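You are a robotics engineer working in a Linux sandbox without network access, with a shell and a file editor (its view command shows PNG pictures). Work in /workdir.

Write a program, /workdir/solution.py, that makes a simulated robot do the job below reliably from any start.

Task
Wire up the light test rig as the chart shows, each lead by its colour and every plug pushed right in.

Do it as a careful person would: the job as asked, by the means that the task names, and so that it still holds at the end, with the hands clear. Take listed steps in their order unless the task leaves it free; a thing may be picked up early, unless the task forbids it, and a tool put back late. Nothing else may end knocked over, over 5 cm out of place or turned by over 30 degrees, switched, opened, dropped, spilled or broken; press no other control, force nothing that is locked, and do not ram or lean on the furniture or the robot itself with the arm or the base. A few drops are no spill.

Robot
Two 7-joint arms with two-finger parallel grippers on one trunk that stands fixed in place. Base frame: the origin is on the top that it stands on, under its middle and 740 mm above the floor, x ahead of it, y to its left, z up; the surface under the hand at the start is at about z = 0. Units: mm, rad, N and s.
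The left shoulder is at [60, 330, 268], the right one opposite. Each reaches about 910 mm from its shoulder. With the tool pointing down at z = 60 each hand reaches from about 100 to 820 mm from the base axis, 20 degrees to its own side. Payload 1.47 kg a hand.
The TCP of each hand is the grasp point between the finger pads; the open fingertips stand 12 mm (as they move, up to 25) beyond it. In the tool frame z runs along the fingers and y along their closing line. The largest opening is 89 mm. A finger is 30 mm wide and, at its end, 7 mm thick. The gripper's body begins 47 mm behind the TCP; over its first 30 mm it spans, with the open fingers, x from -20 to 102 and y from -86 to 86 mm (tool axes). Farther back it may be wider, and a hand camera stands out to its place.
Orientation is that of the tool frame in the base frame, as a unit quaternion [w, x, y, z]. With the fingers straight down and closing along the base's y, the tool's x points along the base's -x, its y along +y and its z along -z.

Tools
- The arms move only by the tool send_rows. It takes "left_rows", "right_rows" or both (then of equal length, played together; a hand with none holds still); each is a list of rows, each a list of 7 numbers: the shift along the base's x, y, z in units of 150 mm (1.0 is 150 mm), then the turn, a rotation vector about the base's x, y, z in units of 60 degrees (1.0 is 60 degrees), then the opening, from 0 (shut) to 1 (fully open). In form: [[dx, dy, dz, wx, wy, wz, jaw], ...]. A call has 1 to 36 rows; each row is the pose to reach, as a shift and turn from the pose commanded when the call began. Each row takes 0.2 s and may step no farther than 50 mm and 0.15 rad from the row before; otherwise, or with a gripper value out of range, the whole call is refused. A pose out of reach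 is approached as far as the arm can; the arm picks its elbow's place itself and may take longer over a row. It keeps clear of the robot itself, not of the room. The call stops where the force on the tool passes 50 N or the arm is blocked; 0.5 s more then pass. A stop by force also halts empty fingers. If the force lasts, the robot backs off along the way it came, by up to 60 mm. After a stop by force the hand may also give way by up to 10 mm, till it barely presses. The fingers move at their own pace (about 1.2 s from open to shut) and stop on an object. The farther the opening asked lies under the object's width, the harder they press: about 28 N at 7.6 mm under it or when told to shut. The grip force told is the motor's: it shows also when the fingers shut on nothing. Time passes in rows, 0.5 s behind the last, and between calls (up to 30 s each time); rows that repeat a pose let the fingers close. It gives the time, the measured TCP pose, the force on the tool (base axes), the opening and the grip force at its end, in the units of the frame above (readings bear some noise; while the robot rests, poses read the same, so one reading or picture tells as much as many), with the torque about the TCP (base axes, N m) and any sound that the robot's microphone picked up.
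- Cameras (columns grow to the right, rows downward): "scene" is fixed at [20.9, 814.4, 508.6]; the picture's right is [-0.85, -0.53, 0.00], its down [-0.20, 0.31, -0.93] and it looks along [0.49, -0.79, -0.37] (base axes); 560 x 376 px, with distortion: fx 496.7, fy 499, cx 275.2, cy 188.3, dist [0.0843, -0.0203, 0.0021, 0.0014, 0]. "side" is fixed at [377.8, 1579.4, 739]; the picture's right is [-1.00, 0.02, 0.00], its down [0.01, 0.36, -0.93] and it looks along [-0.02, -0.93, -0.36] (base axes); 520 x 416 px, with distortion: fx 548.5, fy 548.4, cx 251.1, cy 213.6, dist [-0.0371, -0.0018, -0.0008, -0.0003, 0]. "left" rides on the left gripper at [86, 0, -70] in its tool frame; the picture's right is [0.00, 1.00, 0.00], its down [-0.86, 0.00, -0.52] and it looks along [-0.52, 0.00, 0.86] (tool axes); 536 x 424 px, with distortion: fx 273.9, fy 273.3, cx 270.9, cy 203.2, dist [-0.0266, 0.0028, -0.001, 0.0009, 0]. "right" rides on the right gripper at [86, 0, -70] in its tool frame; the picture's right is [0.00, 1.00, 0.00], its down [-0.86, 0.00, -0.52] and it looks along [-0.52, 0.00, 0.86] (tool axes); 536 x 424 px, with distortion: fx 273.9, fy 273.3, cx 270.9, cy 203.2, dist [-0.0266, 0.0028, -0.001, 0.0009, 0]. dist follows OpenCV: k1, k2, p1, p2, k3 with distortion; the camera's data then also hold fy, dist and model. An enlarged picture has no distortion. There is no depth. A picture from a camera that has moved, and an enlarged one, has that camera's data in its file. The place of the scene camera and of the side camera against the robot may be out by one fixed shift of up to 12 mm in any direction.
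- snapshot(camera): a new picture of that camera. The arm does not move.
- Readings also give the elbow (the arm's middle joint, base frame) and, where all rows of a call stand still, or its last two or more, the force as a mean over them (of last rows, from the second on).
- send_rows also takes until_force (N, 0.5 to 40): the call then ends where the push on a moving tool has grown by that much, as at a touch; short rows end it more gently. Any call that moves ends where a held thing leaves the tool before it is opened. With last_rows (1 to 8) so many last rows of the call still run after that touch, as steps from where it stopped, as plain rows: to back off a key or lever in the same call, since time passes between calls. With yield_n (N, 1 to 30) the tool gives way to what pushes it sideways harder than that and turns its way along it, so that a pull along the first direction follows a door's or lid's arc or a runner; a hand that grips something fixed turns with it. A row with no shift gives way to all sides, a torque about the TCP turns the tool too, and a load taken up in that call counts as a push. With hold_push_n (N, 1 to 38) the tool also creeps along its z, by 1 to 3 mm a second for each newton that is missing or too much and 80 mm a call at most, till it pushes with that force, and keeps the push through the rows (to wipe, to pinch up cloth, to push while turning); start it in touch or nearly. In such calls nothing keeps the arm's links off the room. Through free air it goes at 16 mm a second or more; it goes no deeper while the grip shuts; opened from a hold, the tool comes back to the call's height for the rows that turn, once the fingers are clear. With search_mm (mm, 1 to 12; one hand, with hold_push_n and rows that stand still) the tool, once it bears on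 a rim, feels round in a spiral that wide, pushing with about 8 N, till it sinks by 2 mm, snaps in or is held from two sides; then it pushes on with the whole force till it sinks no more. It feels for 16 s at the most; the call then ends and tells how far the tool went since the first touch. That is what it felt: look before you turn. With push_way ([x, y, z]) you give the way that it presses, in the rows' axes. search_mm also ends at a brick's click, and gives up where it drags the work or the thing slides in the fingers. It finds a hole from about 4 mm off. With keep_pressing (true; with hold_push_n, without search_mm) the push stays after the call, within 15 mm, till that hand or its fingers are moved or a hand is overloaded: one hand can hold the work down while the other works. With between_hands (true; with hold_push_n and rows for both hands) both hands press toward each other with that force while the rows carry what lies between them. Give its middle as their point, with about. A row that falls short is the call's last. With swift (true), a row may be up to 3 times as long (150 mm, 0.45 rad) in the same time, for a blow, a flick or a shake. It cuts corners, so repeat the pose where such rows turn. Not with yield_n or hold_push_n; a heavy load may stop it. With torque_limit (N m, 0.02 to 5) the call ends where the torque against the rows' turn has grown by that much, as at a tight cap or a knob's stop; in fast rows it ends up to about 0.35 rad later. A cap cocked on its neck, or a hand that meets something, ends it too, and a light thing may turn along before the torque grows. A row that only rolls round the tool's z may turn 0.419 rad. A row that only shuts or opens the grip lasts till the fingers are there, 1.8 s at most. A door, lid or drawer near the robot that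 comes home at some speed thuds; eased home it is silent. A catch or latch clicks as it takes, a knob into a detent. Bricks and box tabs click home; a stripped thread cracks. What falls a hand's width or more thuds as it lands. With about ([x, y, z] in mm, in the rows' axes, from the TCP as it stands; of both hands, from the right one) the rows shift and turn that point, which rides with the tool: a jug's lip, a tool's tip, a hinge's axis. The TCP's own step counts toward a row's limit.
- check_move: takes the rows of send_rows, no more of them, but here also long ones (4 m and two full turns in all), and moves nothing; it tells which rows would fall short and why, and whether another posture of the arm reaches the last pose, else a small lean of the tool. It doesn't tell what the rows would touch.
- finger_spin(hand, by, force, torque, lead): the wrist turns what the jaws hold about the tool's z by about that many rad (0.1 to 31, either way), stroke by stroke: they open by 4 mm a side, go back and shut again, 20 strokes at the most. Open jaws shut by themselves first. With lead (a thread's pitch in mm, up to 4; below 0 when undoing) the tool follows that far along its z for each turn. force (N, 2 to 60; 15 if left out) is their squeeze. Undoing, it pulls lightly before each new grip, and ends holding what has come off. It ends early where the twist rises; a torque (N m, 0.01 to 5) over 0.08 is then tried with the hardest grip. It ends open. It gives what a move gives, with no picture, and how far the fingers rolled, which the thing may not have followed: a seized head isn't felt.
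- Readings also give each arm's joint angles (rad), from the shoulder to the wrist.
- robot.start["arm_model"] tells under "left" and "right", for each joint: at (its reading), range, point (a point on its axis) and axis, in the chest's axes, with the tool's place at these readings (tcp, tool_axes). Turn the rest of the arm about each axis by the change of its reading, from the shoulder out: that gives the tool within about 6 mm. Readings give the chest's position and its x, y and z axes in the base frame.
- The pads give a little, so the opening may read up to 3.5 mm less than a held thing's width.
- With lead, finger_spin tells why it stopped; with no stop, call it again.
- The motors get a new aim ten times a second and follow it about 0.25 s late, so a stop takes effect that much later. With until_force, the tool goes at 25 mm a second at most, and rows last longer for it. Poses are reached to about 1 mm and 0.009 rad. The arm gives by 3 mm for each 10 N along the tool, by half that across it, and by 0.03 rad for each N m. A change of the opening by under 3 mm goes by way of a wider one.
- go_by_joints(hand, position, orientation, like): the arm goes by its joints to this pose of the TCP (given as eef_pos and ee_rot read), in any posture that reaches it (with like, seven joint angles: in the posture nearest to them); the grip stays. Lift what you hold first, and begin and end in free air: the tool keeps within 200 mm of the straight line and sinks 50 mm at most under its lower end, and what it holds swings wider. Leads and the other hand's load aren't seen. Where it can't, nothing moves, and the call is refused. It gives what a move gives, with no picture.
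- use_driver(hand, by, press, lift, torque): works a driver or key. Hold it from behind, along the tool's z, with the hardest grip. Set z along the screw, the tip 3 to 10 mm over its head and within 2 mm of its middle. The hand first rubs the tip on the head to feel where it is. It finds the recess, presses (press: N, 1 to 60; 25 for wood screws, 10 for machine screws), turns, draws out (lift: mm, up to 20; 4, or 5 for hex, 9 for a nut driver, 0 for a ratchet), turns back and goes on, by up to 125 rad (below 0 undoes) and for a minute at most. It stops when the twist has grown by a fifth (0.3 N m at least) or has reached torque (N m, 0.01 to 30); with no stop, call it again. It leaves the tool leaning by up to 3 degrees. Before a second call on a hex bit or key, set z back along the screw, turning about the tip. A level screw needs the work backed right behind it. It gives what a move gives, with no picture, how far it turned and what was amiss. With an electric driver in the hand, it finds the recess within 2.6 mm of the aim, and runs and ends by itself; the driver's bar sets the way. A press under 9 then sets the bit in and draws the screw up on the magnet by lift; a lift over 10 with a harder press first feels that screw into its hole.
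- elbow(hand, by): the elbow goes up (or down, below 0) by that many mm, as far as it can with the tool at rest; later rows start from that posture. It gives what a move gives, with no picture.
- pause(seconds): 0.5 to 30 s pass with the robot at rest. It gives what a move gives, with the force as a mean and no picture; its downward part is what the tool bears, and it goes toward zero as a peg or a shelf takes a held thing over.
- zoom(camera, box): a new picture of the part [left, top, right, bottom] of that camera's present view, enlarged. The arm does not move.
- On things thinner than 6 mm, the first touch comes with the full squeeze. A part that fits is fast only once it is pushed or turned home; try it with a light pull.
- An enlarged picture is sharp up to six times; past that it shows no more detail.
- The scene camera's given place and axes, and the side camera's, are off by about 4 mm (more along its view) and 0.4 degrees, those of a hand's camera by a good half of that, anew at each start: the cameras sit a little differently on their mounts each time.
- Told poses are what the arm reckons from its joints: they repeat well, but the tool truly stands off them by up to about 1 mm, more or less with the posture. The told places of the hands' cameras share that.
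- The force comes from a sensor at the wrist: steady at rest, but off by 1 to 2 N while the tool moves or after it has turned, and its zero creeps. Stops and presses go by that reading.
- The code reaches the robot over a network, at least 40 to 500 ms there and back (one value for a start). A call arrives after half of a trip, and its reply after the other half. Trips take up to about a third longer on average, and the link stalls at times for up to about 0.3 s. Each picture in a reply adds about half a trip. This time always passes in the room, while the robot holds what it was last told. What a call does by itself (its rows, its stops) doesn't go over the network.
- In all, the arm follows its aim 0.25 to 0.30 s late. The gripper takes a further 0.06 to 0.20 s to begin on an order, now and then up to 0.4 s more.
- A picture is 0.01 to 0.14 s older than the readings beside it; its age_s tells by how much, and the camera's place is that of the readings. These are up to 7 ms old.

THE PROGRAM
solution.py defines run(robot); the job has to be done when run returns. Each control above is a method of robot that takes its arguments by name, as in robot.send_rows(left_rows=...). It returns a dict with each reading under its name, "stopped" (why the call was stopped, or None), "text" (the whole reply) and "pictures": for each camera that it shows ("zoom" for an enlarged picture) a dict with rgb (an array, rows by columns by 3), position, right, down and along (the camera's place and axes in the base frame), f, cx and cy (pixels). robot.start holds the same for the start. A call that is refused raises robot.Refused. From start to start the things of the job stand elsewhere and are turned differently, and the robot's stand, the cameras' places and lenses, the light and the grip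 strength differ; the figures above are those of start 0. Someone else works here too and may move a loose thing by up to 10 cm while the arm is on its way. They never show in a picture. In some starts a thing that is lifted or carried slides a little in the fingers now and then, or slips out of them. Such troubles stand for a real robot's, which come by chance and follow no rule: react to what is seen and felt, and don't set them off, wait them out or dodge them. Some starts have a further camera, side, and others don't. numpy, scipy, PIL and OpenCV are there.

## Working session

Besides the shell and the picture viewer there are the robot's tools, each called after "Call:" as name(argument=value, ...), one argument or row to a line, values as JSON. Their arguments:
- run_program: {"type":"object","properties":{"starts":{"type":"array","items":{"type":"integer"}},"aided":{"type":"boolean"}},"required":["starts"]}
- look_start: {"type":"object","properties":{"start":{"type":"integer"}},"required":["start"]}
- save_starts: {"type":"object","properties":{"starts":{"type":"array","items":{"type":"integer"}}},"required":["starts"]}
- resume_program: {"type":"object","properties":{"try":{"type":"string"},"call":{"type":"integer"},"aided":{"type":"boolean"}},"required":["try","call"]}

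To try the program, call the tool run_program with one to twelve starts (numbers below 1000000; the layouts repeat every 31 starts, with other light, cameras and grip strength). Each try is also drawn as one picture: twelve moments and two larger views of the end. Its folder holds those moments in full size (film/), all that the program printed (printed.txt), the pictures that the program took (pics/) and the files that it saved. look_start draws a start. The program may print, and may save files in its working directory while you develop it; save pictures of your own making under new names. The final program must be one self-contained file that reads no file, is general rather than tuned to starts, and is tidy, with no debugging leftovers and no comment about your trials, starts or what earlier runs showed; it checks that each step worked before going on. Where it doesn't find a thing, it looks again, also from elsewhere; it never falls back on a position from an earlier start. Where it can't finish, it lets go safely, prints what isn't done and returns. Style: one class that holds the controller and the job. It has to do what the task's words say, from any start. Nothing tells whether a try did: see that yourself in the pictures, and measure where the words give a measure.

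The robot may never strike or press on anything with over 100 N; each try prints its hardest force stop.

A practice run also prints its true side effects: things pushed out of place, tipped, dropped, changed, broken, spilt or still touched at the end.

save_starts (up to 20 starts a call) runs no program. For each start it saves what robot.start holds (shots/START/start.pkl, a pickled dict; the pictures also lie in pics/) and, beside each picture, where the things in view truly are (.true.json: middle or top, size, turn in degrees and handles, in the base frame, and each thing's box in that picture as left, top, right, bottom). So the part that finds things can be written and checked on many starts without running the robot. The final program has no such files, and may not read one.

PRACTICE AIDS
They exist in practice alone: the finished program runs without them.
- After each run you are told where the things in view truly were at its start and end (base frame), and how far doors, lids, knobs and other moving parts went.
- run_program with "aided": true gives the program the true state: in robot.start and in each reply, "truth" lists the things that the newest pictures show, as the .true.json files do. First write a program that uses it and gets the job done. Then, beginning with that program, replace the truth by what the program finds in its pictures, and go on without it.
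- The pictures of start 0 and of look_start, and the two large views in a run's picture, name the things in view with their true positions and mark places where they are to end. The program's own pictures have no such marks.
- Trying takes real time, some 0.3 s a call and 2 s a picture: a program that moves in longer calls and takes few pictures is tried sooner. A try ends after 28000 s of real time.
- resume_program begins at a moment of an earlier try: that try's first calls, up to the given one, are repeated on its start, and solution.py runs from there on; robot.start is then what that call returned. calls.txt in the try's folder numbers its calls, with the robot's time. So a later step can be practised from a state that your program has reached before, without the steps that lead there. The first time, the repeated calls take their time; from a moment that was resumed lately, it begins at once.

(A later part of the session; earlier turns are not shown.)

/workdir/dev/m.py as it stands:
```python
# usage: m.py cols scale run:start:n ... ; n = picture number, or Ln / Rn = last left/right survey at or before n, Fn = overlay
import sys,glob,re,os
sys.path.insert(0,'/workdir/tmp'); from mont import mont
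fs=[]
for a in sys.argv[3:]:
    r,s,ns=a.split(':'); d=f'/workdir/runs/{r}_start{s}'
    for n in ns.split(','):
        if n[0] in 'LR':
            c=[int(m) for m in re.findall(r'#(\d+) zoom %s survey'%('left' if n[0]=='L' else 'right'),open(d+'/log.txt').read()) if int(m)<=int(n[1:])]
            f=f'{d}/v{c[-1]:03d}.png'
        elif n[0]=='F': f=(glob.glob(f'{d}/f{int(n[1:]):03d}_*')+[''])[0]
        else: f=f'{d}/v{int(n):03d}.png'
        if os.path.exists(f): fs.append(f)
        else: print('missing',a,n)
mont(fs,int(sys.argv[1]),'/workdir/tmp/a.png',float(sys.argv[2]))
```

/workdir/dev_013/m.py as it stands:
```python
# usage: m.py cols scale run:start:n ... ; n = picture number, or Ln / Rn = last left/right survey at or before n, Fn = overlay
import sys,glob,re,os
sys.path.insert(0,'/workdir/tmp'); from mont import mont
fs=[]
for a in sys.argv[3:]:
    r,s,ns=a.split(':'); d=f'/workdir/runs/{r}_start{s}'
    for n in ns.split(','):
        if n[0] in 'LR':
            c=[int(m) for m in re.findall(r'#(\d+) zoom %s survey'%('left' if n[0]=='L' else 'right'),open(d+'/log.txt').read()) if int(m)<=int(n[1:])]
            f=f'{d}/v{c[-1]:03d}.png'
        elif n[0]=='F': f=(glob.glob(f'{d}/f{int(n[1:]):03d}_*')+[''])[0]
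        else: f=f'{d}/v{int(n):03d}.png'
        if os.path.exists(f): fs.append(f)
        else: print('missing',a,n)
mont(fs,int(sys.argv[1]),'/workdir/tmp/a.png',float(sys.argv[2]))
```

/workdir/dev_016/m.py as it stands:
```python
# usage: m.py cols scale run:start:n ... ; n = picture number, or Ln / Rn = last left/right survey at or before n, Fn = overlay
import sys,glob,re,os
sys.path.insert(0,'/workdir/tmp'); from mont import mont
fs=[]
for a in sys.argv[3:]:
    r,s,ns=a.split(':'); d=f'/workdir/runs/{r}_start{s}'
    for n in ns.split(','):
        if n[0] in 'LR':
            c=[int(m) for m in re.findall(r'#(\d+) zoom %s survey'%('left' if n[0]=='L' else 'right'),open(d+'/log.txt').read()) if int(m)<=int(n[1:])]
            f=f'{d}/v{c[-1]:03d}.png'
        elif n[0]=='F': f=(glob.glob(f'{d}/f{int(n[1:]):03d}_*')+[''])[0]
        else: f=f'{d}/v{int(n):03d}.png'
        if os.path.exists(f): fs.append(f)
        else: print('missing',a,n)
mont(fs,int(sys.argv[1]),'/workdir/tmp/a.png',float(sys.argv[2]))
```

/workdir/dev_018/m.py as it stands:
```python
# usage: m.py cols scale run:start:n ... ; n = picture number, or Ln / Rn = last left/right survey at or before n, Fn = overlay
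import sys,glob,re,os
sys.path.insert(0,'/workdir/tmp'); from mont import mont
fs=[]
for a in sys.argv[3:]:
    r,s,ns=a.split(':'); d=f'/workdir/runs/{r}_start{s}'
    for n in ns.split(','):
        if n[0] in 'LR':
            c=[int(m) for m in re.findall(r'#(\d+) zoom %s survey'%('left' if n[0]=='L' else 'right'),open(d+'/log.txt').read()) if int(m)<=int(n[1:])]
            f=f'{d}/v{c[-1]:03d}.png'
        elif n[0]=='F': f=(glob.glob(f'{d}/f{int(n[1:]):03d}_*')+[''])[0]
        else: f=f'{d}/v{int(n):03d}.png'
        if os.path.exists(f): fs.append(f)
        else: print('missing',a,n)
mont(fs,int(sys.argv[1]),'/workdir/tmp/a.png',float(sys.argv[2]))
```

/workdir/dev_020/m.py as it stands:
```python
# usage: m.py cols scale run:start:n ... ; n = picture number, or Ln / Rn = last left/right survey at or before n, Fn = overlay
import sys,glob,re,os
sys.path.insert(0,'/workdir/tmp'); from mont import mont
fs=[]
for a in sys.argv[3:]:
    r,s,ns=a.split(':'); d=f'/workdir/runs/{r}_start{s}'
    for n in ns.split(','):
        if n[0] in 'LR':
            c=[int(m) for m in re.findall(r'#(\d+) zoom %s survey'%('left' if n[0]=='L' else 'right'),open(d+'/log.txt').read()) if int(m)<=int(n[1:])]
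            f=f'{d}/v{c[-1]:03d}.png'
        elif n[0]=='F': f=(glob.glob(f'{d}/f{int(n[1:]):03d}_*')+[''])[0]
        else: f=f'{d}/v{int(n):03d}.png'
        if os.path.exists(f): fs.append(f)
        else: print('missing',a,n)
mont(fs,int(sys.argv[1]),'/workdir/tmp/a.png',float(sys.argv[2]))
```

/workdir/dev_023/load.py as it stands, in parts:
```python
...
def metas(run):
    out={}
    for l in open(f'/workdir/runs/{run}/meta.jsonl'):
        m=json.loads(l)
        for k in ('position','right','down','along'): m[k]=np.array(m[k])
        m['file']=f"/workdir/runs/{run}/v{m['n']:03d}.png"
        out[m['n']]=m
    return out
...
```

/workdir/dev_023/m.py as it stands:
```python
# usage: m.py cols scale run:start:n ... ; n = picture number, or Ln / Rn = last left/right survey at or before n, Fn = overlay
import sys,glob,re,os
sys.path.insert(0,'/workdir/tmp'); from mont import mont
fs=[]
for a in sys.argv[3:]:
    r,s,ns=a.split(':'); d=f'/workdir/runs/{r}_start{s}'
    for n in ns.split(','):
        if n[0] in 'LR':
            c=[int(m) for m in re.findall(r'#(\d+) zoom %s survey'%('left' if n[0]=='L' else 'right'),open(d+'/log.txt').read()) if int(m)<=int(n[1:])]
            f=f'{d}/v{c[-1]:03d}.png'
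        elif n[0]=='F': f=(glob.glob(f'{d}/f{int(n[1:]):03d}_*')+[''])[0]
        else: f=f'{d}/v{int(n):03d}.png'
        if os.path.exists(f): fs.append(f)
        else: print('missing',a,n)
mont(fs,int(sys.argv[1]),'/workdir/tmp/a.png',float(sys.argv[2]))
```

```bash
cd /workdir; rm -rf dev_023; cp -r dev dev_027; for f in runs/027_start*/log.txt; do echo $(basename $(dirname $f)) $(grep -m1 '\* sockets' $f | grep -o '\] 0\.[0-9]*' | cut -c3- | sort | head -2 | tr '\n' ' ') $(grep -m1 '\* sockets' $f | awk '{print $NF}') rings $(grep -c '\* rings' $f); done; grep '\* rings' runs/027_start64/log.txt runs/027_start222/log.txt | cut -d: -f2- | cut -c1-220; for s in 133 125; do grep -B7 -A3 'fell short' runs/027_start$s/log.txt | cut -c1-230; done; grep -E '\* (plan|clear|SETBACK|hoist|idle|pushed)' runs/027_start125/log.txt | cut -c1-110
```

```text
027_start125 0.91 0.91 10 rings 6
027_start126 0.89 0.90 10 rings 6
027_start133 0.75 0.92 10 rings 6
027_start134 0.90 0.92 10 rings 6
027_start138 0.91 0.92 10 rings 6
027_start160 0.77 0.91 10 rings 6
027_start193 0.91 0.91 10 rings 6
027_start198 0.90 0.91 10 rings 6
027_start200 0.90 0.91 10 rings 6
027_start217 0.89 0.90 10 rings 6
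027_start222 0.80 0.90 10 rings 6
027_start64 0.86 0.86 10 rings 6
   * rings ([50.5 44.0] 0.98) ([-110.5 42.5] 0.93) ([-9.5 43.5] 0.89) ([-50.0 46.5] 0.23)
   * rings ([110.0 44.5] 0.98) ([258.0 46.0] 0.94) ([199.0 45.5] 0.94) ([54.0 44.0] 0.24) ([153.5 57.0] 0.22)
   * rings ([258.0 46.0] 0.95)
   * rings ([-341.5 39.5] 0.88) ([-402.5 39.0] 0.86) ([-277.0 52.5] 0.26)
   * rings ([-170.0 41.5] 0.95) ([-110.0 42.0] 0.95) ([-230.0 41.0] 0.86) ([-276.0 55.5] 0.25)
   * rings ([48.0 43.5] 0.97) ([-11.0 43.0] 0.89) ([-109.5 42.0] 0.74) ([103.5 44.0] 0.25) ([-54.0 35.5] 0.23)
   * rings ([-7.5 43.5] 0.96) ([-67.0 43.5] 0.95) ([-126.4 43.0] 0.54) ([91.0 44.0] 0.43) ([44.0 49.5] 0.25) ([49.0 22.0] 0.20)
   * rings ([151.5 43.5] 0.98) ([211.0 43.5] 0.97) ([91.5 43.5] 0.91) ([253.0 49.5] 0.26)
   * rings ([300.5 44.0] 0.94) ([360.0 44.0] 0.93) ([252.5 49.5] 0.28)
   * rings ([-298.4 42.5] 0.91)
   * rings ([-238.4 43.0] 0.90) ([-128.4 43.0] 0.80) ([-297.4 42.5] 0.49)
   * rings ([-9.0 43.5] 0.94) ([-69.0 43.0] 0.94) ([91.0 43.5] 0.88) ([46.0 29.0] 0.23)
   * hover (black [341.0 59.5] -10.00 1.11)
   * refine black [341.0 59.5 6.9] -10.00 1.11 [-1.1 2.2 -0.04 2.8] 0.40
   * pinch [345.8 61.0 7.5 -7.2 6.0 0.00]
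#216 t=434.3 (693) left lower_onto<pinch_plug n=3 [344.2 61.1 25.1 -7.1 5.7 -0.10] F[-0.10 0.00 -0.10] w24.8 q 
#217 t=436.1 (694) left lower_onto<pinch_plug n=5 [345.8 61.2 7.7 -7.1 5.9 -0.09] F[-0.10 0.10 0.20] w24.8 q 
#218 t=437.7 (696) left set_opening<shut<pinch_plug n=1 [346.0 61.1 7.6 -7.1 5.9 -0.09] F[0.20 0.00 0.10] w14.0 q 
#219 t=440.1 (702) left lay_down n=6 [303.3 116.5 55.3 0.4 7.0 -0.7] F[15.4 -3.4 -1.2] w14.0 q[0.7 -0.3 0.10 2.8 -0.10 0.5 -2.3] 
   * SETBACK the arm fell short
#220 t=442.7 (713) left let_go n=3 [270.3 120.0 11.2 0.12 5.7 0.11] F[0.4 -0.10 0.20] w14.0 q ['heard: pop']
#221 t=444.1 (717) left set_opening<let_go n=1 [270.5 119.8 11.3 0.11 5.7 -0.01] F[0.4 -0.20 0.00] w24.4 q 
#222 t=447.9 (723) left park<let_go n=15 [287.6 69.7 549.0 -0.2 0.3 -0.2] F[0.00 -0.20 -0.5] w24.4 q[0.8 -0.10 0.00 1.1 0.00 2.1 -2.3] 
   * hover (black [347.0 47.5] -65.00 0.98) (black [308.0 40.0] -75.00 0.91) (black [336.5 71.5] 105.00 0.62)
   * refine black [347.0 47.5 6.9] -65.00 0.98 [1.2 -0.5 -0.3 0.9] 0.39
   * pinch [355.1 32.8 7.5 -64.1 6.0 0.00]
#228 t=417.6 (711) right lower_onto<pinch_plug n=3 [354.4 34.3 25.4 -64.4 6.0 0.13] F[-0.10 0.20 0.00] w25.6 q 
#229 t=419.2 (712) right lower_onto<pinch_plug n=5 [355.2 33.2 7.7 -64.4 6.0 0.2] F[0.20 0.00 0.10] w25.6 q 
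#230 t=420.6 (714) right set_opening<shut<pinch_plug n=1 [355.2 33.1 7.7 -64.4 6.0 0.2] F[0.10 0.10 0.10] w14.0 q 
#231 t=424.3 (723) right lay_down n=12 [313.9 102.2 47.1 -0.9 6.7 -0.06] F[9.7 -2.7 -0.8] w14.0 q[0.9 0.3 0.20 2.2 -0.3 0.6 -1.8] 
   * SETBACK the arm fell short
#232 t=425.5 (726) right set_opening<let_go n=1 [306.0 104.9 46.5 0.11 6.2 -0.12] F[0.10 -0.10 -0.20] w25.2 q ['heard: pop']
#233 t=428.9 (730) right park<let_go n=14 [213.8 -20.3 549.4 0.12 0.12 0.5] F[-0.3 0.20 0.00] w25.2 q[0.9 -0.10 0.10 1.1 0.00 2.1 -2.1] 
#234 t=430.6 (732) right swing<park<let_go n=0 [288.7 -271.9 570.8 -8.7 -18.0 0.01] F[-0.5 0.10 -0.3] w25.2 q[0.3 -0.10 -0.10 0.9 0.10 2.6 -2.7] 
   * plan left blue [380.0 -122.0 6.9] [375.9 -127.8 7.5 55.0 6.0 0.00] 9 15.33
   * pushed True 14.24 [17.2 -0.6 0.6 -0.10 -2.9 0.4]
   * plan left blue [345.5 -99.5 6.9] [342.0 -105.6 7.5 60.0 6.0 0.00] 8 16.00
   * pushed True 14.83 [17.8 -0.6 1.5 -0.3 -2.7 2.4]
   * plan right yellow [359.0 131.5 6.9] [362.0 137.9 7.5 -115.0 6.0 0.00] 4 23.33
   * hoist [395.0 113.5 6.9] [215.1 75.0 0.00] -114.94
   * pushed True 9.83 [12.8 -0.6 0.9 0.5 -2.7 -1.5]
   * clear left yellow [104.0 -15.5 6.9] [156.3 0.9 4.5 -152.1 0.00 0.00] (54.97 -370.54) 0
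   * plan left yellow [455.1 100.2 42.0] [434.2 100.2 41.0 0.00 6.0 0.00] 4 0
   * hoist [255.5 5.5 6.9] [200.1 120.0 0.00] -0.01
   * pushed True 9.15 [12.2 -0.12 0.4 -0.2 -2.6 0.6]
   * plan right yellow [186.5 103.0 6.9] [193.5 103.6 7.5 -175.0 6.0 0.00] 6 30.00
   * pushed True 9.61 [12.6 -0.12 0.7 0.16 -1.6 -1.2]
   * plan left red [212.0 -101.0 6.9] [209.6 -107.6 7.5 70.0 6.0 0.00] 1 20.00
   * pushed True 10.54 [13.5 -0.6 1.0 -0.06 -2.7 -0.2]
   * plan left red [455.1 310.9 42.0] [434.2 310.9 41.0 0.00 6.0 0.00] 1 0
   * hoist [288.5 41.5 6.9] [215.1 15.0 0.00] -60
   * plan right red [360.5 182.5 6.9] [356.4 188.3 7.5 -55.0 6.0 0.00] 1 18.33
   * pushed True 9.36 [12.4 -0.18 0.2 0.13 -1.6 -1.5]
   * plan right red [230.0 125.5 6.9] [230.6 132.5 7.5 -95.0 6.0 0.00] 3 20.00
   * pushed True 9.14 [12.1 -0.3 1.1 0.18 -3.0 -1.8]
   * clear right black [344.0 56.5 6.9] [350.7 42.1 7.5 -65.0 6.0 0.00] (-16.00 0) 0
   * SETBACK the arm fell short
   * plan left yellow [371.0 140.5 6.9] [367.5 134.4 7.5 60.0 6.0 0.00] 4 16.06
   * pushed True 9.91 [12.9 -0.5 0.3 -0.5 -4.0 -0.8]
   * clear right black [308.0 89.5 6.9] [276.5 131.6 4.5 -73.3 0.00 0.00] (56.14 20.05) 0
   * plan right black [252.5 104.5 6.9] [246.1 107.5 7.5 -25.0 6.0 0.00] 10 23.00
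   * SETBACK something is in the fingers' way beside the black plug
   * plan right black [252.5 104.5 6.9] [246.1 107.5 7.5 -25.0 6.0 0.00] 10 23.00
   * SETBACK something is in the fingers' way beside the black plug
   * plan right black [245.0 107.5 6.9] [238.6 110.5 7.5 -25.0 6.0 0.00] 10 23.00
   * SETBACK something is in the fingers' way beside the black plug
   * plan left black [228.5 115.0 6.9] [234.9 112.0 7.5 155.0 6.0 0.00] 10 34.10
   * SETBACK something is in the fingers' way beside the black plug
   * clear left black [245.0 107.5 6.9] [259.4 100.8 7.5 -25.0 6.0 0.00] (-16.00 0) 0
   * SETBACK the black plug is not where it was seen
   * clear left black [252.5 104.5 6.9] [266.9 97.8 7.5 -25.0 6.0 0.00] (-16.00 0) 0
   * SETBACK the black plug is not where it was seen
   * clear left black [251.0 104.5 6.9] [209.1 125.1 4.5 -27.5 0.00 0.00] (46.35 1.42) 0
   * clear right black [315.5 98.5 6.9] [119.8 140.9 4.5 6.0 0.00 0.00] (247.11 -18.24) 0
   * SETBACK something is in the fingers' way beside the black lead
   * clear left black [315.5 98.5 6.9] [256.6 125.8 4.5 -14.0 0.00 0.00] (65.02 -10.87) 0
   * SETBACK something is in the fingers' way beside the black lead
   * clear right black [314.0 98.5 6.9] [168.0 142.9 4.5 -11.2 0.00 0.00] (152.15 -5.74) 0
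   * clear right black [326.0 119.5 6.9] [60.8 105.6 4.5 5.3 0.00 0.00] (269.85 -2.35) 0
   * clear left black [342.5 136.0 6.9] [259.3 155.1 4.5 -14.8 0.00 0.00] (86.46 1.87) 0
   * clear right black [290.0 173.5 6.9] [214.3 168.6 4.5 -3.6 0.00 0.00] (76.11 7.33) 0
   * clear left black [269.0 88.0 6.9] [209.6 104.9 4.5 -10.4 0.00 0.00] (62.12 -5.48) 0
   * SETBACK something is in the fingers' way beside the black lead
   * idle 1
   * idle 2
   * idle 3
   * plan right black [120.5 125.5 6.9] [127.5 124.3 7.5 170.0 6.0 0.00] 10 36.00
   * SETBACK the fingers did not close on the black plug alone
   * clear left black [273.5 104.5 6.9] [199.5 116.2 4.5 -22.0 0.00 0.00] (76.22 12.96) 0
   * clear left black [272.0 131.5 6.9] [232.5 119.8 4.5 -15.6 0.00 0.00] (46.80 32.16) 0
   * SETBACK something is in the fingers' way beside the black lead
   * clear left black [273.5 133.0 6.9] [207.2 135.8 4.5 -22.1 0.00 0.00] (67.62 19.70) 0
   * clear left black [290.0 145.0 6.9] [244.4 144.3 4.5 -17.5 0.00 0.00] (46.03 18.32) 0
   * SETBACK something is in the fingers' way beside the black lead
   * clear left black [291.5 145.0 6.9] [228.7 150.8 4.5 -28.1 0.00 0.00] (65.74 22.81) 0
   * clear left black [284.0 154.0 6.9] [239.8 159.5 4.5 -24.3 0.00 0.00] (46.38 17.27) 0
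   * clear left black [260.0 62.5 6.9] [204.9 98.0 4.5 -26.0 0.00 0.00] (65.94 -6.77) 0
   * plan right black [254.0 62.5 6.9] [249.5 67.9 7.5 -50.0 6.0 0.00] 10 22.00
   * pushed True 14.59 [17.6 -0.3 0.4 -0.3 -3.0 -0.5]
   * plan left black [291.5 127.0 6.9] [290.9 120.0 7.5 85.0 6.0 0.00] 5 19.08
   * pushed True 14.11 [17.1 0.16 0.4 -0.3 -2.0 0.3]
```

```bash
cd /workdir && grep -nE '\* (plan|clear|SETBACK|hoist|idle|bench)|zoom right survey' runs/027_start125/log.txt | cut -d: -f2- | cut -c1-190 | sed 's/zoom right survey_bench//' | awk '/^#/{printf "%s",$1; next}{print}' | sed -n 1,75p; python3 dev/m.py 3 1 027:125:L32,L115,L135,L175,L200,L225,L275,L305,L320
```

```text
#33   * bench (red [212.0 -101.0] 70.00 1.55) (red [249.5 -116.0] 70.00 1.54) (blue [347.0 -99.5] 55.00 1.49) (blue [380.0 -122.0] 55.00 1.47) (yellow [359.0 130.0] -115.00 1.42) (yellow [395.0
   * plan left blue [380.0 -122.0 6.9] [375.9 -127.8 7.5 55.0 6.0 0.00] 9 15.33
#52   * bench (red [212.0 -101.0] 70.00 1.54) (red [249.5 -116.0] 70.00 1.54) (blue [345.5 -99.5] 60.00 1.50) (yellow [359.0 130.0] -115.00 1.43) (yellow [395.0 113.5] -115.00 1.41) (black [342
   * plan left blue [345.5 -99.5 6.9] [342.0 -105.6 7.5 60.0 6.0 0.00] 8 16.00
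#71   * bench (red [212.0 -101.0] 70.00 1.54) (red [249.5 -116.0] 70.00 1.54) (yellow [359.0 131.5] -115.00 1.39) (yellow [395.0 113.5] -115.00 1.39) (black [344.0 61.0] -70.00 1.16) (black [30
   * plan right yellow [359.0 131.5 6.9] [362.0 137.9 7.5 -115.0 6.0 0.00] 4 23.33
   * hoist [395.0 113.5 6.9] [215.1 75.0 0.00] -114.94
#90   * bench (red [249.5 -116.0] 70.00 1.56) (red [212.0 -101.0] 70.00 1.55) (yellow [104.0 -15.5] -165.00 1.40) (black [306.5 46.0] -70.00 1.08) (black [347.0 53.5] -65.00 0.73) (yellow [413.
   * clear left yellow [104.0 -15.5 6.9] [156.3 0.9 4.5 -152.1 0.00 0.00] (54.97 -370.54) 0
#104   * bench (red [249.5 -116.0] 70.00 1.57) (red [210.5 -101.0] 70.00 1.55) (yellow [255.5 5.5] -45.00 1.31) (black [306.5 46.0] -70.00 1.12) (yellow [206.0 40.0] 150.00 1.02) (black [344.0 5
   * plan left yellow [455.1 100.2 42.0] [434.2 100.2 41.0 0.00 6.0 0.00] 4 0
   * hoist [255.5 5.5 6.9] [200.1 120.0 0.00] -0.01
#125   * bench (red [212.0 -101.0] 70.00 1.55) (red [249.5 -116.0] 70.00 1.55) (yellow [186.5 103.0] -175.00 1.42) (black [305.0 46.0] -75.00 1.06) (black [339.5 67.0] -65.00 1.03) (yellow [224.
   * plan right yellow [186.5 103.0 6.9] [193.5 103.6 7.5 -175.0 6.0 0.00] 6 30.00
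#143   * bench (red [212.0 -101.0] 70.00 1.59) (red [248.0 -114.5] 70.00 1.54) (black [347.0 50.5] -65.00 0.86) (black [308.0 46.0] -70.00 0.75)
   * plan left red [212.0 -101.0 6.9] [209.6 -107.6 7.5 70.0 6.0 0.00] 1 20.00
#165   * bench (red [288.5 41.5] -95.00 1.35) (black [347.0 50.5] -60.00 0.87) (black [308.0 46.0] -70.00 0.69) (yellow [297.5 28.0] -130.00 0.57) (yellow [413.0 94.0] 170.00 0.56)
   * plan left red [455.1 310.9 42.0] [434.2 310.9 41.0 0.00 6.0 0.00] 1 0
   * hoist [288.5 41.5 6.9] [215.1 15.0 0.00] -60
#186   * bench (red [230.0 125.5] -95.00 1.36) (red [360.5 182.5] -55.00 1.36) (black [344.0 56.5] -65.00 0.85) (black [300.5 59.5] -75.00 0.69)
   * plan right red [360.5 182.5 6.9] [356.4 188.3 7.5 -55.0 6.0 0.00] 1 18.33
#206   * bench (red [230.0 125.5] -95.00 1.34) (black [344.0 56.5] -65.00 0.82) (black [300.5 59.5] -75.00 0.70) (yellow [413.0 94.0] 170.00 0.56)
   * plan right red [230.0 125.5 6.9] [230.6 132.5 7.5 -95.0 6.0 0.00] 3 20.00
#224   * bench (black [344.0 56.5] -65.00 0.83) (black [306.5 49.0] -70.00 0.70) (yellow [413.0 94.0] 170.00 0.58) (red [284.0 226.0] -85.00 0.57) (red [296.0 212.5] -55.00 0.56)
   * clear right black [344.0 56.5 6.9] [350.7 42.1 7.5 -65.0 6.0 0.00] (-16.00 0) 0
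   * SETBACK the arm fell short
#295   * bench (yellow [371.0 140.5] 60.00 1.46) (black [306.5 44.5] -80.00 0.94) (black [300.5 91.0] -35.00 0.90) (yellow [350.0 109.0] -120.00 0.57)
   * plan left yellow [371.0 140.5 6.9] [367.5 134.4 7.5 60.0 6.0 0.00] 4 16.06
#312   * bench (black [309.5 43.0] -75.00 0.99) (black [308.0 89.5] -30.00 0.99) (yellow [306.5 70.0] -120.00 0.62)
   * clear right black [308.0 89.5 6.9] [276.5 131.6 4.5 -73.3 0.00 0.00] (56.14 20.05) 0
#326   * bench (black [305.0 88.0] -170.00 0.99) (black [252.5 104.5] -25.00 0.82) (black [311.0 64.0] -150.00 0.68) (yellow [312.5 77.5] -125.00 0.66) (black [156.5 148.0] 155.00 0.60)
   * plan right black [252.5 104.5 6.9] [246.1 107.5 7.5 -25.0 6.0 0.00] 10 23.00
   * SETBACK something is in the fingers' way beside the black plug
#334   * bench (black [305.0 88.0] -170.00 1.00) (black [252.5 104.5] -25.00 0.81) (black [314.0 65.5] -150.00 0.68) (yellow [312.5 77.5] -125.00 0.65) (black [156.5 148.0] 155.00 0.59)
   * plan right black [252.5 104.5 6.9] [246.1 107.5 7.5 -25.0 6.0 0.00] 10 23.00
   * SETBACK something is in the fingers' way beside the black plug
#342   * bench (black [305.0 88.0] -170.00 1.01) (black [245.0 107.5] -25.00 0.84) (black [314.0 65.5] -155.00 0.69) (yellow [312.5 77.5] -125.00 0.66) (black [156.5 148.0] 155.00 0.65)
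   * plan right black [245.0 107.5 6.9] [238.6 110.5 7.5 -25.0 6.0 0.00] 10 23.00
   * SETBACK something is in the fingers' way beside the black plug
#350   * bench (black [305.0 88.0] -170.00 0.99) (black [228.5 115.0] 155.00 0.78) (black [252.5 104.5] -25.00 0.75) (black [311.0 64.0] -150.00 0.67) (yellow [312.5 77.5] -125.00 0.65) (black [
   * plan left black [228.5 115.0 6.9] [234.9 112.0 7.5 155.0 6.0 0.00] 10 34.10
   * SETBACK something is in the fingers' way beside the black plug
#360   * bench (black [305.0 88.0] -170.00 1.02) (black [245.0 107.5] -25.00 0.86) (black [318.5 67.0] -35.00 0.67) (black [156.5 148.0] 155.00 0.56)
   * clear left black [245.0 107.5 6.9] [259.4 100.8 7.5 -25.0 6.0 0.00] (-16.00 0) 0
   * SETBACK the black plug is not where it was seen
#370   * bench (black [305.0 88.0] -170.00 1.02) (black [252.5 104.5] -25.00 0.82) (yellow [311.0 76.0] -125.00 0.67) (black [320.0 67.0] -40.00 0.67) (black [156.5 148.0] 155.00 0.60)
   * clear left black [252.5 104.5 6.9] [266.9 97.8 7.5 -25.0 6.0 0.00] (-16.00 0) 0
   * SETBACK the black plug is not where it was seen
#380   * bench (black [305.0 88.0] -170.00 0.98) (black [251.0 104.5] -25.00 0.83) (yellow [314.0 77.5] -135.00 0.67) (black [318.5 67.0] -35.00 0.66) (black [155.0 149.5] 150.00 0.64) (yellow [
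   * clear left black [251.0 104.5 6.9] [209.1 125.1 4.5 -27.5 0.00 0.00] (46.35 1.42) 0
#397   * bench (black [315.5 98.5] -20.00 0.85) (black [324.5 113.5] -10.00 0.80) (black [243.5 128.5] -15.00 0.80) (black [200.0 134.5] 175.00 0.76) (black [155.0 145.0] 165.00 0.60) (yellow [4
   * clear right black [315.5 98.5 6.9] [119.8 140.9 4.5 6.0 0.00 0.00] (247.11 -18.24) 0
   * SETBACK something is in the fingers' way beside the black lead
#407   * bench (black [315.5 98.5] -20.00 0.85) (black [324.5 113.5] -10.00 0.78) (black [245.0 128.5] -15.00 0.74) (black [164.0 143.5] 170.00 0.67) (black [206.0 134.5] 180.00 0.56)
   * clear left black [315.5 98.5 6.9] [256.6 125.8 4.5 -14.0 0.00 0.00] (65.02 -10.87) 0
   * SETBACK something is in the fingers' way beside the black lead
#416   * bench (black [314.0 98.5] -20.00 0.81) (black [321.5 115.0] -10.00 0.78) (black [239.0 130.0] -15.00 0.74) (black [167.0 143.5] 165.00 0.59) (black [198.5 136.0] 175.00 0.57)
   * clear right black [314.0 98.5 6.9] [168.0 142.9 4.5 -11.2 0.00 0.00] (152.15 -5.74) 0
#430   * bench (black [326.0 119.5] -5.00 0.95) (black [323.0 98.5] -25.00 0.88) (black [296.0 116.5] 135.00 0.59)
   * clear right black [326.0 119.5 6.9] [60.8 105.6 4.5 5.3 0.00 0.00] (269.85 -2.35) 0
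#444   * bench (black [342.5 136.0] -15.00 0.82) (black [344.0 119.5] -20.00 0.80) (black [260.0 155.5] -10.00 0.60)
   * clear left black [342.5 136.0 6.9] [259.3 155.1 4.5 -14.8 0.00 0.00] (86.46 1.87) 0
#458   * bench (black [290.0 173.5] 5.00 1.08) (black [287.0 151.0] -10.00 1.00) (black [161.0 172.0] 175.00 0.67) (black [218.0 167.5] -10.00 0.61) (yellow [413.0 97.0] -170.00 0.55)
   * clear right black [290.0 173.5 6.9] [214.3 168.6 4.5 -3.6 0.00 0.00] (76.11 7.33) 0
#472   * bench (black [275.0 104.5] 0.00 0.79) (black [269.0 88.0] -10.00 0.78) (black [197.0 109.0] -15.00 0.71) (black [111.5 125.5] 170.00 0.66)
   * clear left black [269.0 88.0 6.9] [209.6 104.9 4.5 -10.4 0.00 0.00] (62.12 -5.48) 0
   * SETBACK something is in the fingers' way beside the black lead
#481   * bench (black [272.0 104.5] -5.00 0.88) (black [272.0 85.0] -20.00 0.76) (black [119.0 125.5] 170.00 0.73) (black [197.0 112.0] -15.00 0.72)
   * idle 1
#486   * bench (black [432.5 113.5] 175.00 0.95) (black [435.5 -87.5] -160.00 0.85) (black [275.0 103.0] -5.00 0.83) (black [446.0 269.5] 90.00 0.78) (black [278.0 83.5] -15.00 0.77) (black [441
   * idle 2
#492   * bench (black [354.5 34.0] 150.00 0.87) (black [417.5 193.0] 170.00 0.85) (black [375.5 64.0] 160.00 0.83) (black [342.5 -21.5] 130.00 0.82) (black [368.0 -36.5] -145.00 0.76) (black [40
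   * idle 3
#568   * bench (black [272.0 104.5] -5.00 0.79) (black [120.5 125.5] 170.00 0.74) (black [270.5 85.0] -20.00 0.74) (black [201.5 110.5] -15.00 0.70)
   * plan right black [120.5 125.5 6.9] [127.5 124.3 7.5 170.0 6.0 0.00] 10 36.00
```

View /workdir/tmp/a.png

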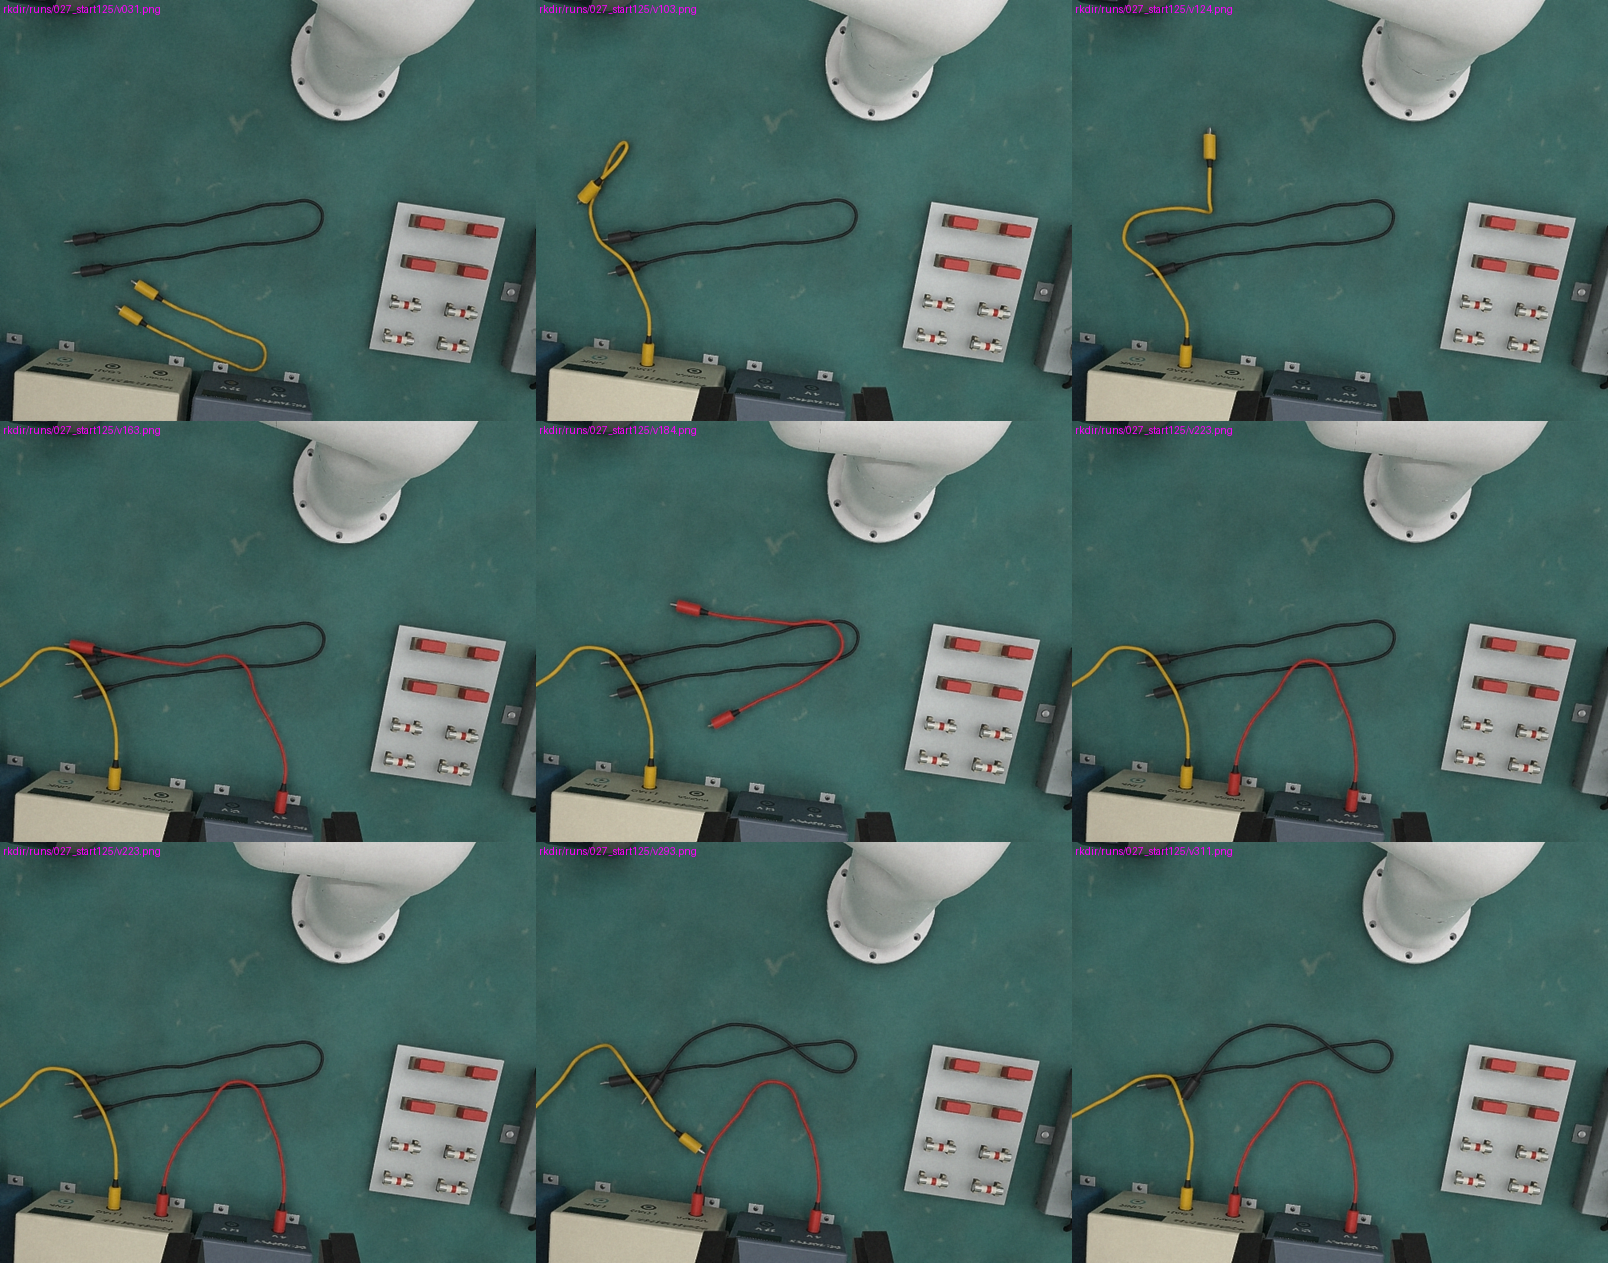

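```bash
cd /workdir && python3 dev/m.py 3 1 027:125:L326,329,L397,L430,L458,L472,L486,L492,L650; grep -E '\* hover' runs/027_start125/log.txt | sed -n 9,20p | cut -c1-200
```

```text
   * hover (yellow [372.5 139.0] 60.00 1.44)
   * hover (black [297.5 85.0] -15.00 0.98) (black [221.0 115.0] 150.00 0.98) (black [252.5 100.0] -25.00 0.71)
   * hover (black [221.0 115.0] 150.00 1.03) (black [297.5 85.0] -15.00 0.93) (black [249.5 101.5] -25.00 0.72)
   * hover (black [288.5 88.0] -15.00 0.89) (black [213.5 119.5] 150.00 0.88) (black [249.5 101.5] -25.00 0.71)
   * hover (black [257.0 97.0] -20.00 1.24) (black [185.0 130.0] 160.00 0.71) (black [225.5 112.0] 150.00 0.62)
   * hover (black [221.0 116.5] 150.00 0.94) (black [282.5 91.0] -25.00 0.78)
   * hover (black [227.0 113.5] 150.00 1.05) (black [294.5 86.5] -20.00 0.94)
   * hover (black [128.0 118.0] 175.00 0.74) (black [156.5 113.5] -5.00 0.58)
   * hover (black [255.5 56.5] -55.00 1.11)
   * hover (black [291.5 125.5] 90.00 1.25)
```

View /workdir/tmp/a.png

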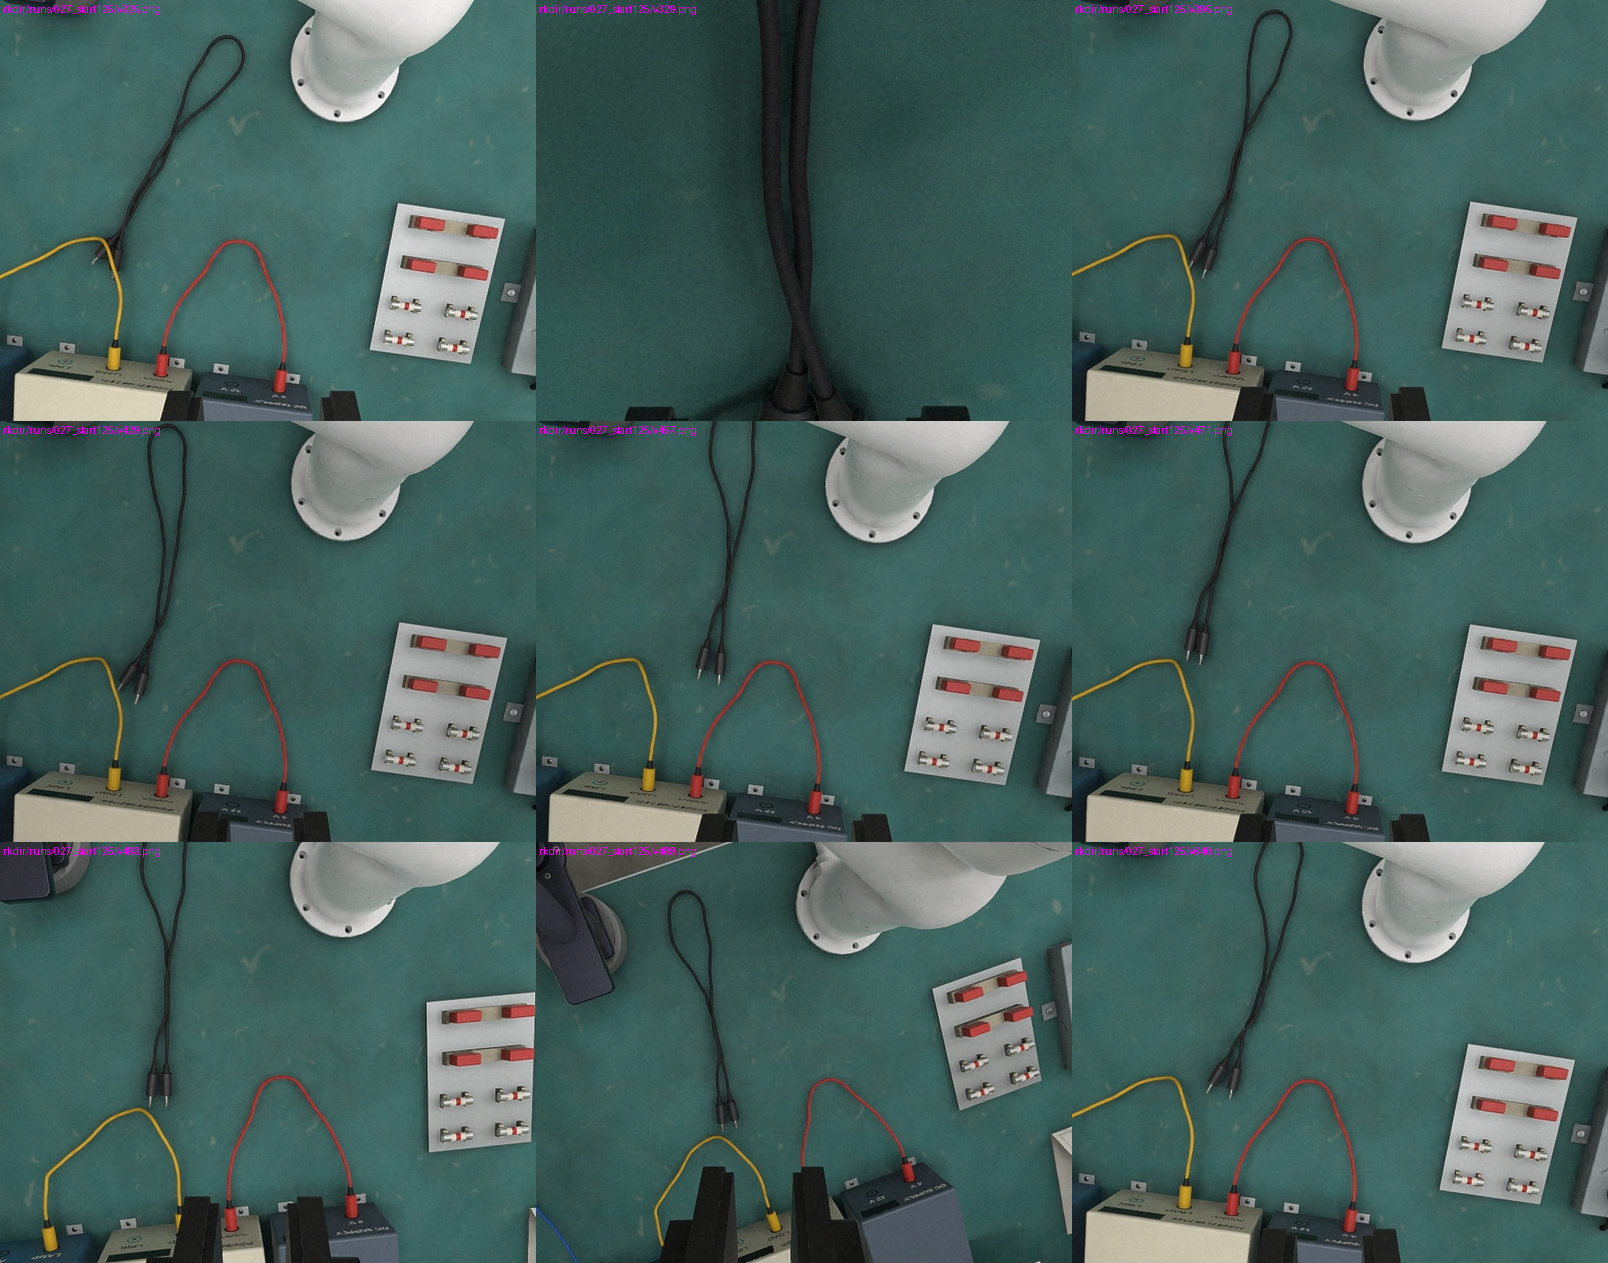

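```bash
cd /workdir && cat > tmp/cl.py <<'EOF'
exec(open('/workdir/dev/load.py').read())
import re,glob
def pl(m,c): return [(tuple(int(v) for v in t['centre'][:2])) for t in m['truth'] or [] if t['name']==c+' plug' and t['centre'][2]<30]
for d in sorted(glob.glob('/workdir/runs/'+sys.argv[1])):
    run=os.path.basename(d); log=open(d+'/log.txt').read(); M=metas(run); S=[k for k,m in M.items() if m['who'].startswith('survey') and m['cam']=='left']
    print(run)
    for m in re.finditer(r'\* clear (\w+) (\w+) \[(.*?)\] \[(.*?)\] \((.*?)\).*?\n#(\d+)(.*?)(?=zoom left survey)',log,re.S):
        n=int(m[6]); a=max(k for k in S if k<n); b=min(k for k in S if k>n); e=re.findall(r'lay_down n=\d+ \[(.*?)\]',m[7]); sb=re.findall('SETBACK (.*)',m[7])
        r=lambda s,k:[int(float(v)) for i,v in enumerate(s.split()) if i in k]
        print('  ',n,m[2],r(m[3],(0,1)),'grip',r(m[4],(0,1,3)),r(m[5],(0,1)),'end',e and r(e[-1],(0,1,3)),pl(M[a],m[2]),'->',pl(M[b],m[2]),sb and sb[0][:30])
EOF
python3 tmp/cl.py '027_start*'; cat tmp/det.py
```

```text
027_start125
   91 yellow [104, -15] grip [156, 0, -152] [54, -370] end [205, -30, 10] [(102, -16)] -> [(255, 3)] []
   225 black [344, 56] grip [350, 42, -65] [-16, 0] end [313, 102, 0] [(306, 43), (344, 55)] -> [(306, 42), (310, 84)] the arm fell short
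   313 black [308, 89] grip [276, 131, -73] [56, 20] end [234, 120, -20] [(307, 43), (310, 84)] -> [(313, 69), (325, 84)] []
   362 black [245, 107] grip [259, 100, -25] [-16, 0] end [] [(313, 69), (325, 84)] -> [(313, 69), (325, 84)] the black plug is not where it
   372 black [252, 104] grip [266, 97, -25] [-16, 0] end [] [(313, 69), (325, 84)] -> [(313, 69), (325, 84)] the black plug is not where it
   382 black [251, 104] grip [209, 125, -27] [46, 1] end [199, 120, -1] [(313, 69), (325, 84)] -> [(316, 95), (323, 110)] []
   399 black [315, 98] grip [119, 140, 6] [247, -18] end [] [(316, 95), (323, 110)] -> [(316, 95), (323, 110)] something is in the fingers' w
   408 black [315, 98] grip [256, 125, -14] [65, -10] end [] [(316, 95), (323, 110)] -> [(317, 95), (323, 110)] something is in the fingers' w
   417 black [314, 98] grip [168, 142, -11] [152, -5] end [167, 134, 5] [(317, 95), (323, 110)] -> [(316, 98), (326, 116)] []
   431 black [326, 119] grip [60, 105, 5] [269, -2] end [80, 134, 2] [(316, 98), (326, 116)] -> [(337, 119), (343, 132)] []
   445 black [342, 136] grip [259, 155, -14] [86, 1] end [204, 164, -1] [(337, 119), (343, 132)] -> [(288, 147), (292, 169)] []
   459 black [290, 173] grip [214, 168, -3] [76, 7] end [198, 104, -7] [(288, 147), (292, 169)] -> [(273, 84), (276, 99)] []
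   473 black [269, 88] grip [209, 104, -10] [62, -5] end [] [(273, 84), (276, 99)] -> [(274, 82), (275, 99)] something is in the fingers' w
   586 black [273, 104] grip [199, 116, -22] [76, 12] end [198, 134, -13] [(272, 81), (274, 99)] -> [(272, 105), (274, 126)] []
   603 black [272, 131] grip [232, 119, -15] [46, 32] end [] [(272, 105), (274, 126)] -> [(273, 105), (275, 129)] something is in the fingers' w
   615 black [273, 133] grip [207, 135, -22] [67, 19] end [223, 150, -20] [(273, 105), (275, 129)] -> [(289, 118), (291, 141)] []
   632 black [290, 145] grip [244, 144, -17] [46, 18] end [] [(289, 118), (291, 141)] -> [(289, 118), (291, 140)] something is in the fingers' w
   644 black [291, 145] grip [228, 150, -28] [65, 22] end [224, 164, -22] [(289, 118), (291, 140)] -> [(282, 129), (286, 150)] []
   661 black [284, 154] grip [239, 159, -24] [46, 17] end [213, 90, -17] [(282, 129), (286, 150)] -> [(259, 60), (258, 80)] []
   678 black [260, 62] grip [204, 98, -26] [65, -6] end [224, 120, 6] [(259, 60), (258, 80)] -> [(254, 59), (280, 126)] []
027_start126
027_start133
   124 yellow [428, -57] grip [394, -24, -43] [46, -1] end [] [(430, -57)] -> [(430, -57)] something is in the fingers' w
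   131 yellow [428, -57] grip [380, -11, -38] [66, -5] end [299, 14, 5] [(430, -57)] -> [(353, 11)] []
   164 black [320, 46] grip [337, 120, -103] [76, 0] end [] [(284, 57), (322, 52)] -> [(283, 57), (322, 52)] something is in the fingers' w
   173 black [281, 56] grip [292, 101, -100] [46, -3] end [198, 74, 3] [(283, 57), (322, 52)] -> [(245, 73), (323, 51)] []
   204 black [320, 44] grip [314, 101, -14] [63, -69] end [] [(323, 51)] -> [(341, 62)] something is in the fingers' w
   213 black [341, 59] grip [346, 59, -5] [-6, 0] end [303, 116, 0] [(341, 62)] -> [(267, 122)] the arm fell short
027_start134
027_start138
   49 red [242, 215] grip [253, 260, 79] [46, -183] end [227, 283, -131] [(244, 212)] -> [(241, 222)] []
   63 red [242, 224] grip [226, 224, 180] [-16, 0] end [246, 271, 0] [(241, 222)] -> [(235, 276)] []
027_start160
027_start193
   167 black [381, -5] grip [396, 0, 20] [-16, 0] end [307, -31, 0] [(381, -5)] -> [(293, -28)] []
   291 black [285, -12] grip [257, -49, 55] [46, -3] end [214, -45, 3] [(284, -15)] -> [(258, -36)] []
027_start198
   149 blue [321, -140] grip [275, -153, 8] [47, 8] end [212, -165, -8] [(308, -121), (327, -138)] -> [(299, -125), (265, -171)] []
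027_start200
   51 red [236, 187] grip [248, 231, -104] [46, -361] end [274, 196, 1] [(234, 185)] -> [(341, 173)] []
027_start217
   51 red [219, 86] grip [214, 71, -110] [-16, 0] end [259, 179, 0] [(220, 90)] -> [(245, 183)] []
   181 black [296, -23] grip [251, -32, 24] [46, -11] end [228, -46, 11] [(297, -19)] -> [(275, -31)] []
027_start222
027_start64
exec(open('/workdir/dev/load.py').read())
import glob, time
from multiprocessing import Pool
def one(d):
    run=d.split('/')[-1]; M=metas(run); out=[]; n=0; t=0
    j=WiringJob.__new__(WiringJob); prev=None
    for k,m in M.items():
        if m['who']!='survey_bench' or not m['truth']: continue
        keep,loc=pickle.load(open(f'{d}/s{k:03d}.pkl','rb')); j.__dict__.update(keep)
        t0=time.time(); b=j.find_leads(view(j,m),loc['corner'],loc['size']); t=max(t,time.time()-t0)
        T=[(x['name'].split()[0],np.array(x['centre'])) for x in m['truth'] if x['name'].split()[1:]==['plug'] and not (x['centre'][2]>38 and j.depth(np.array(x['centre']))>-20)]
        if m['cam']=='left': prev=(b,T); continue
        P=j.distinct(prev[0].plugs+b.plugs,PLUG_SPACING); T=T+[x for x in prev[1] if all(np.linalg.norm(x[1]-y[1])>6 for y in T)]
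        for c,p in T:
            n+=1; s=[q.score for q in P if q.colour==c and np.linalg.norm(q.point[:2]-p[:2])<11]
            if not s or s[0]<0.9: out.append(f'{k}:{c}{p.astype(int)}'+(f'{s[0]:.2f}' if s else 'MISS'))
        for q in P:
            if q.score>0.8 and not any(c==q.colour and np.linalg.norm(q.point[:2]-p[:2])<11 for c,p in T): out.append(f'{k}:FALSE {q.colour}{q.point[:2].astype(int)}{q.score:.2f}')
    return f'{run} n={n} t={t:.1f} '+' '.join(out)
if __name__=='__main__':
    with Pool(4) as p:
        for r in p.map(one,sum((sorted(glob.glob(f'/workdir/runs/{r}_start*')) for r in sys.argv[1:]),[])): print(r[:600])
```

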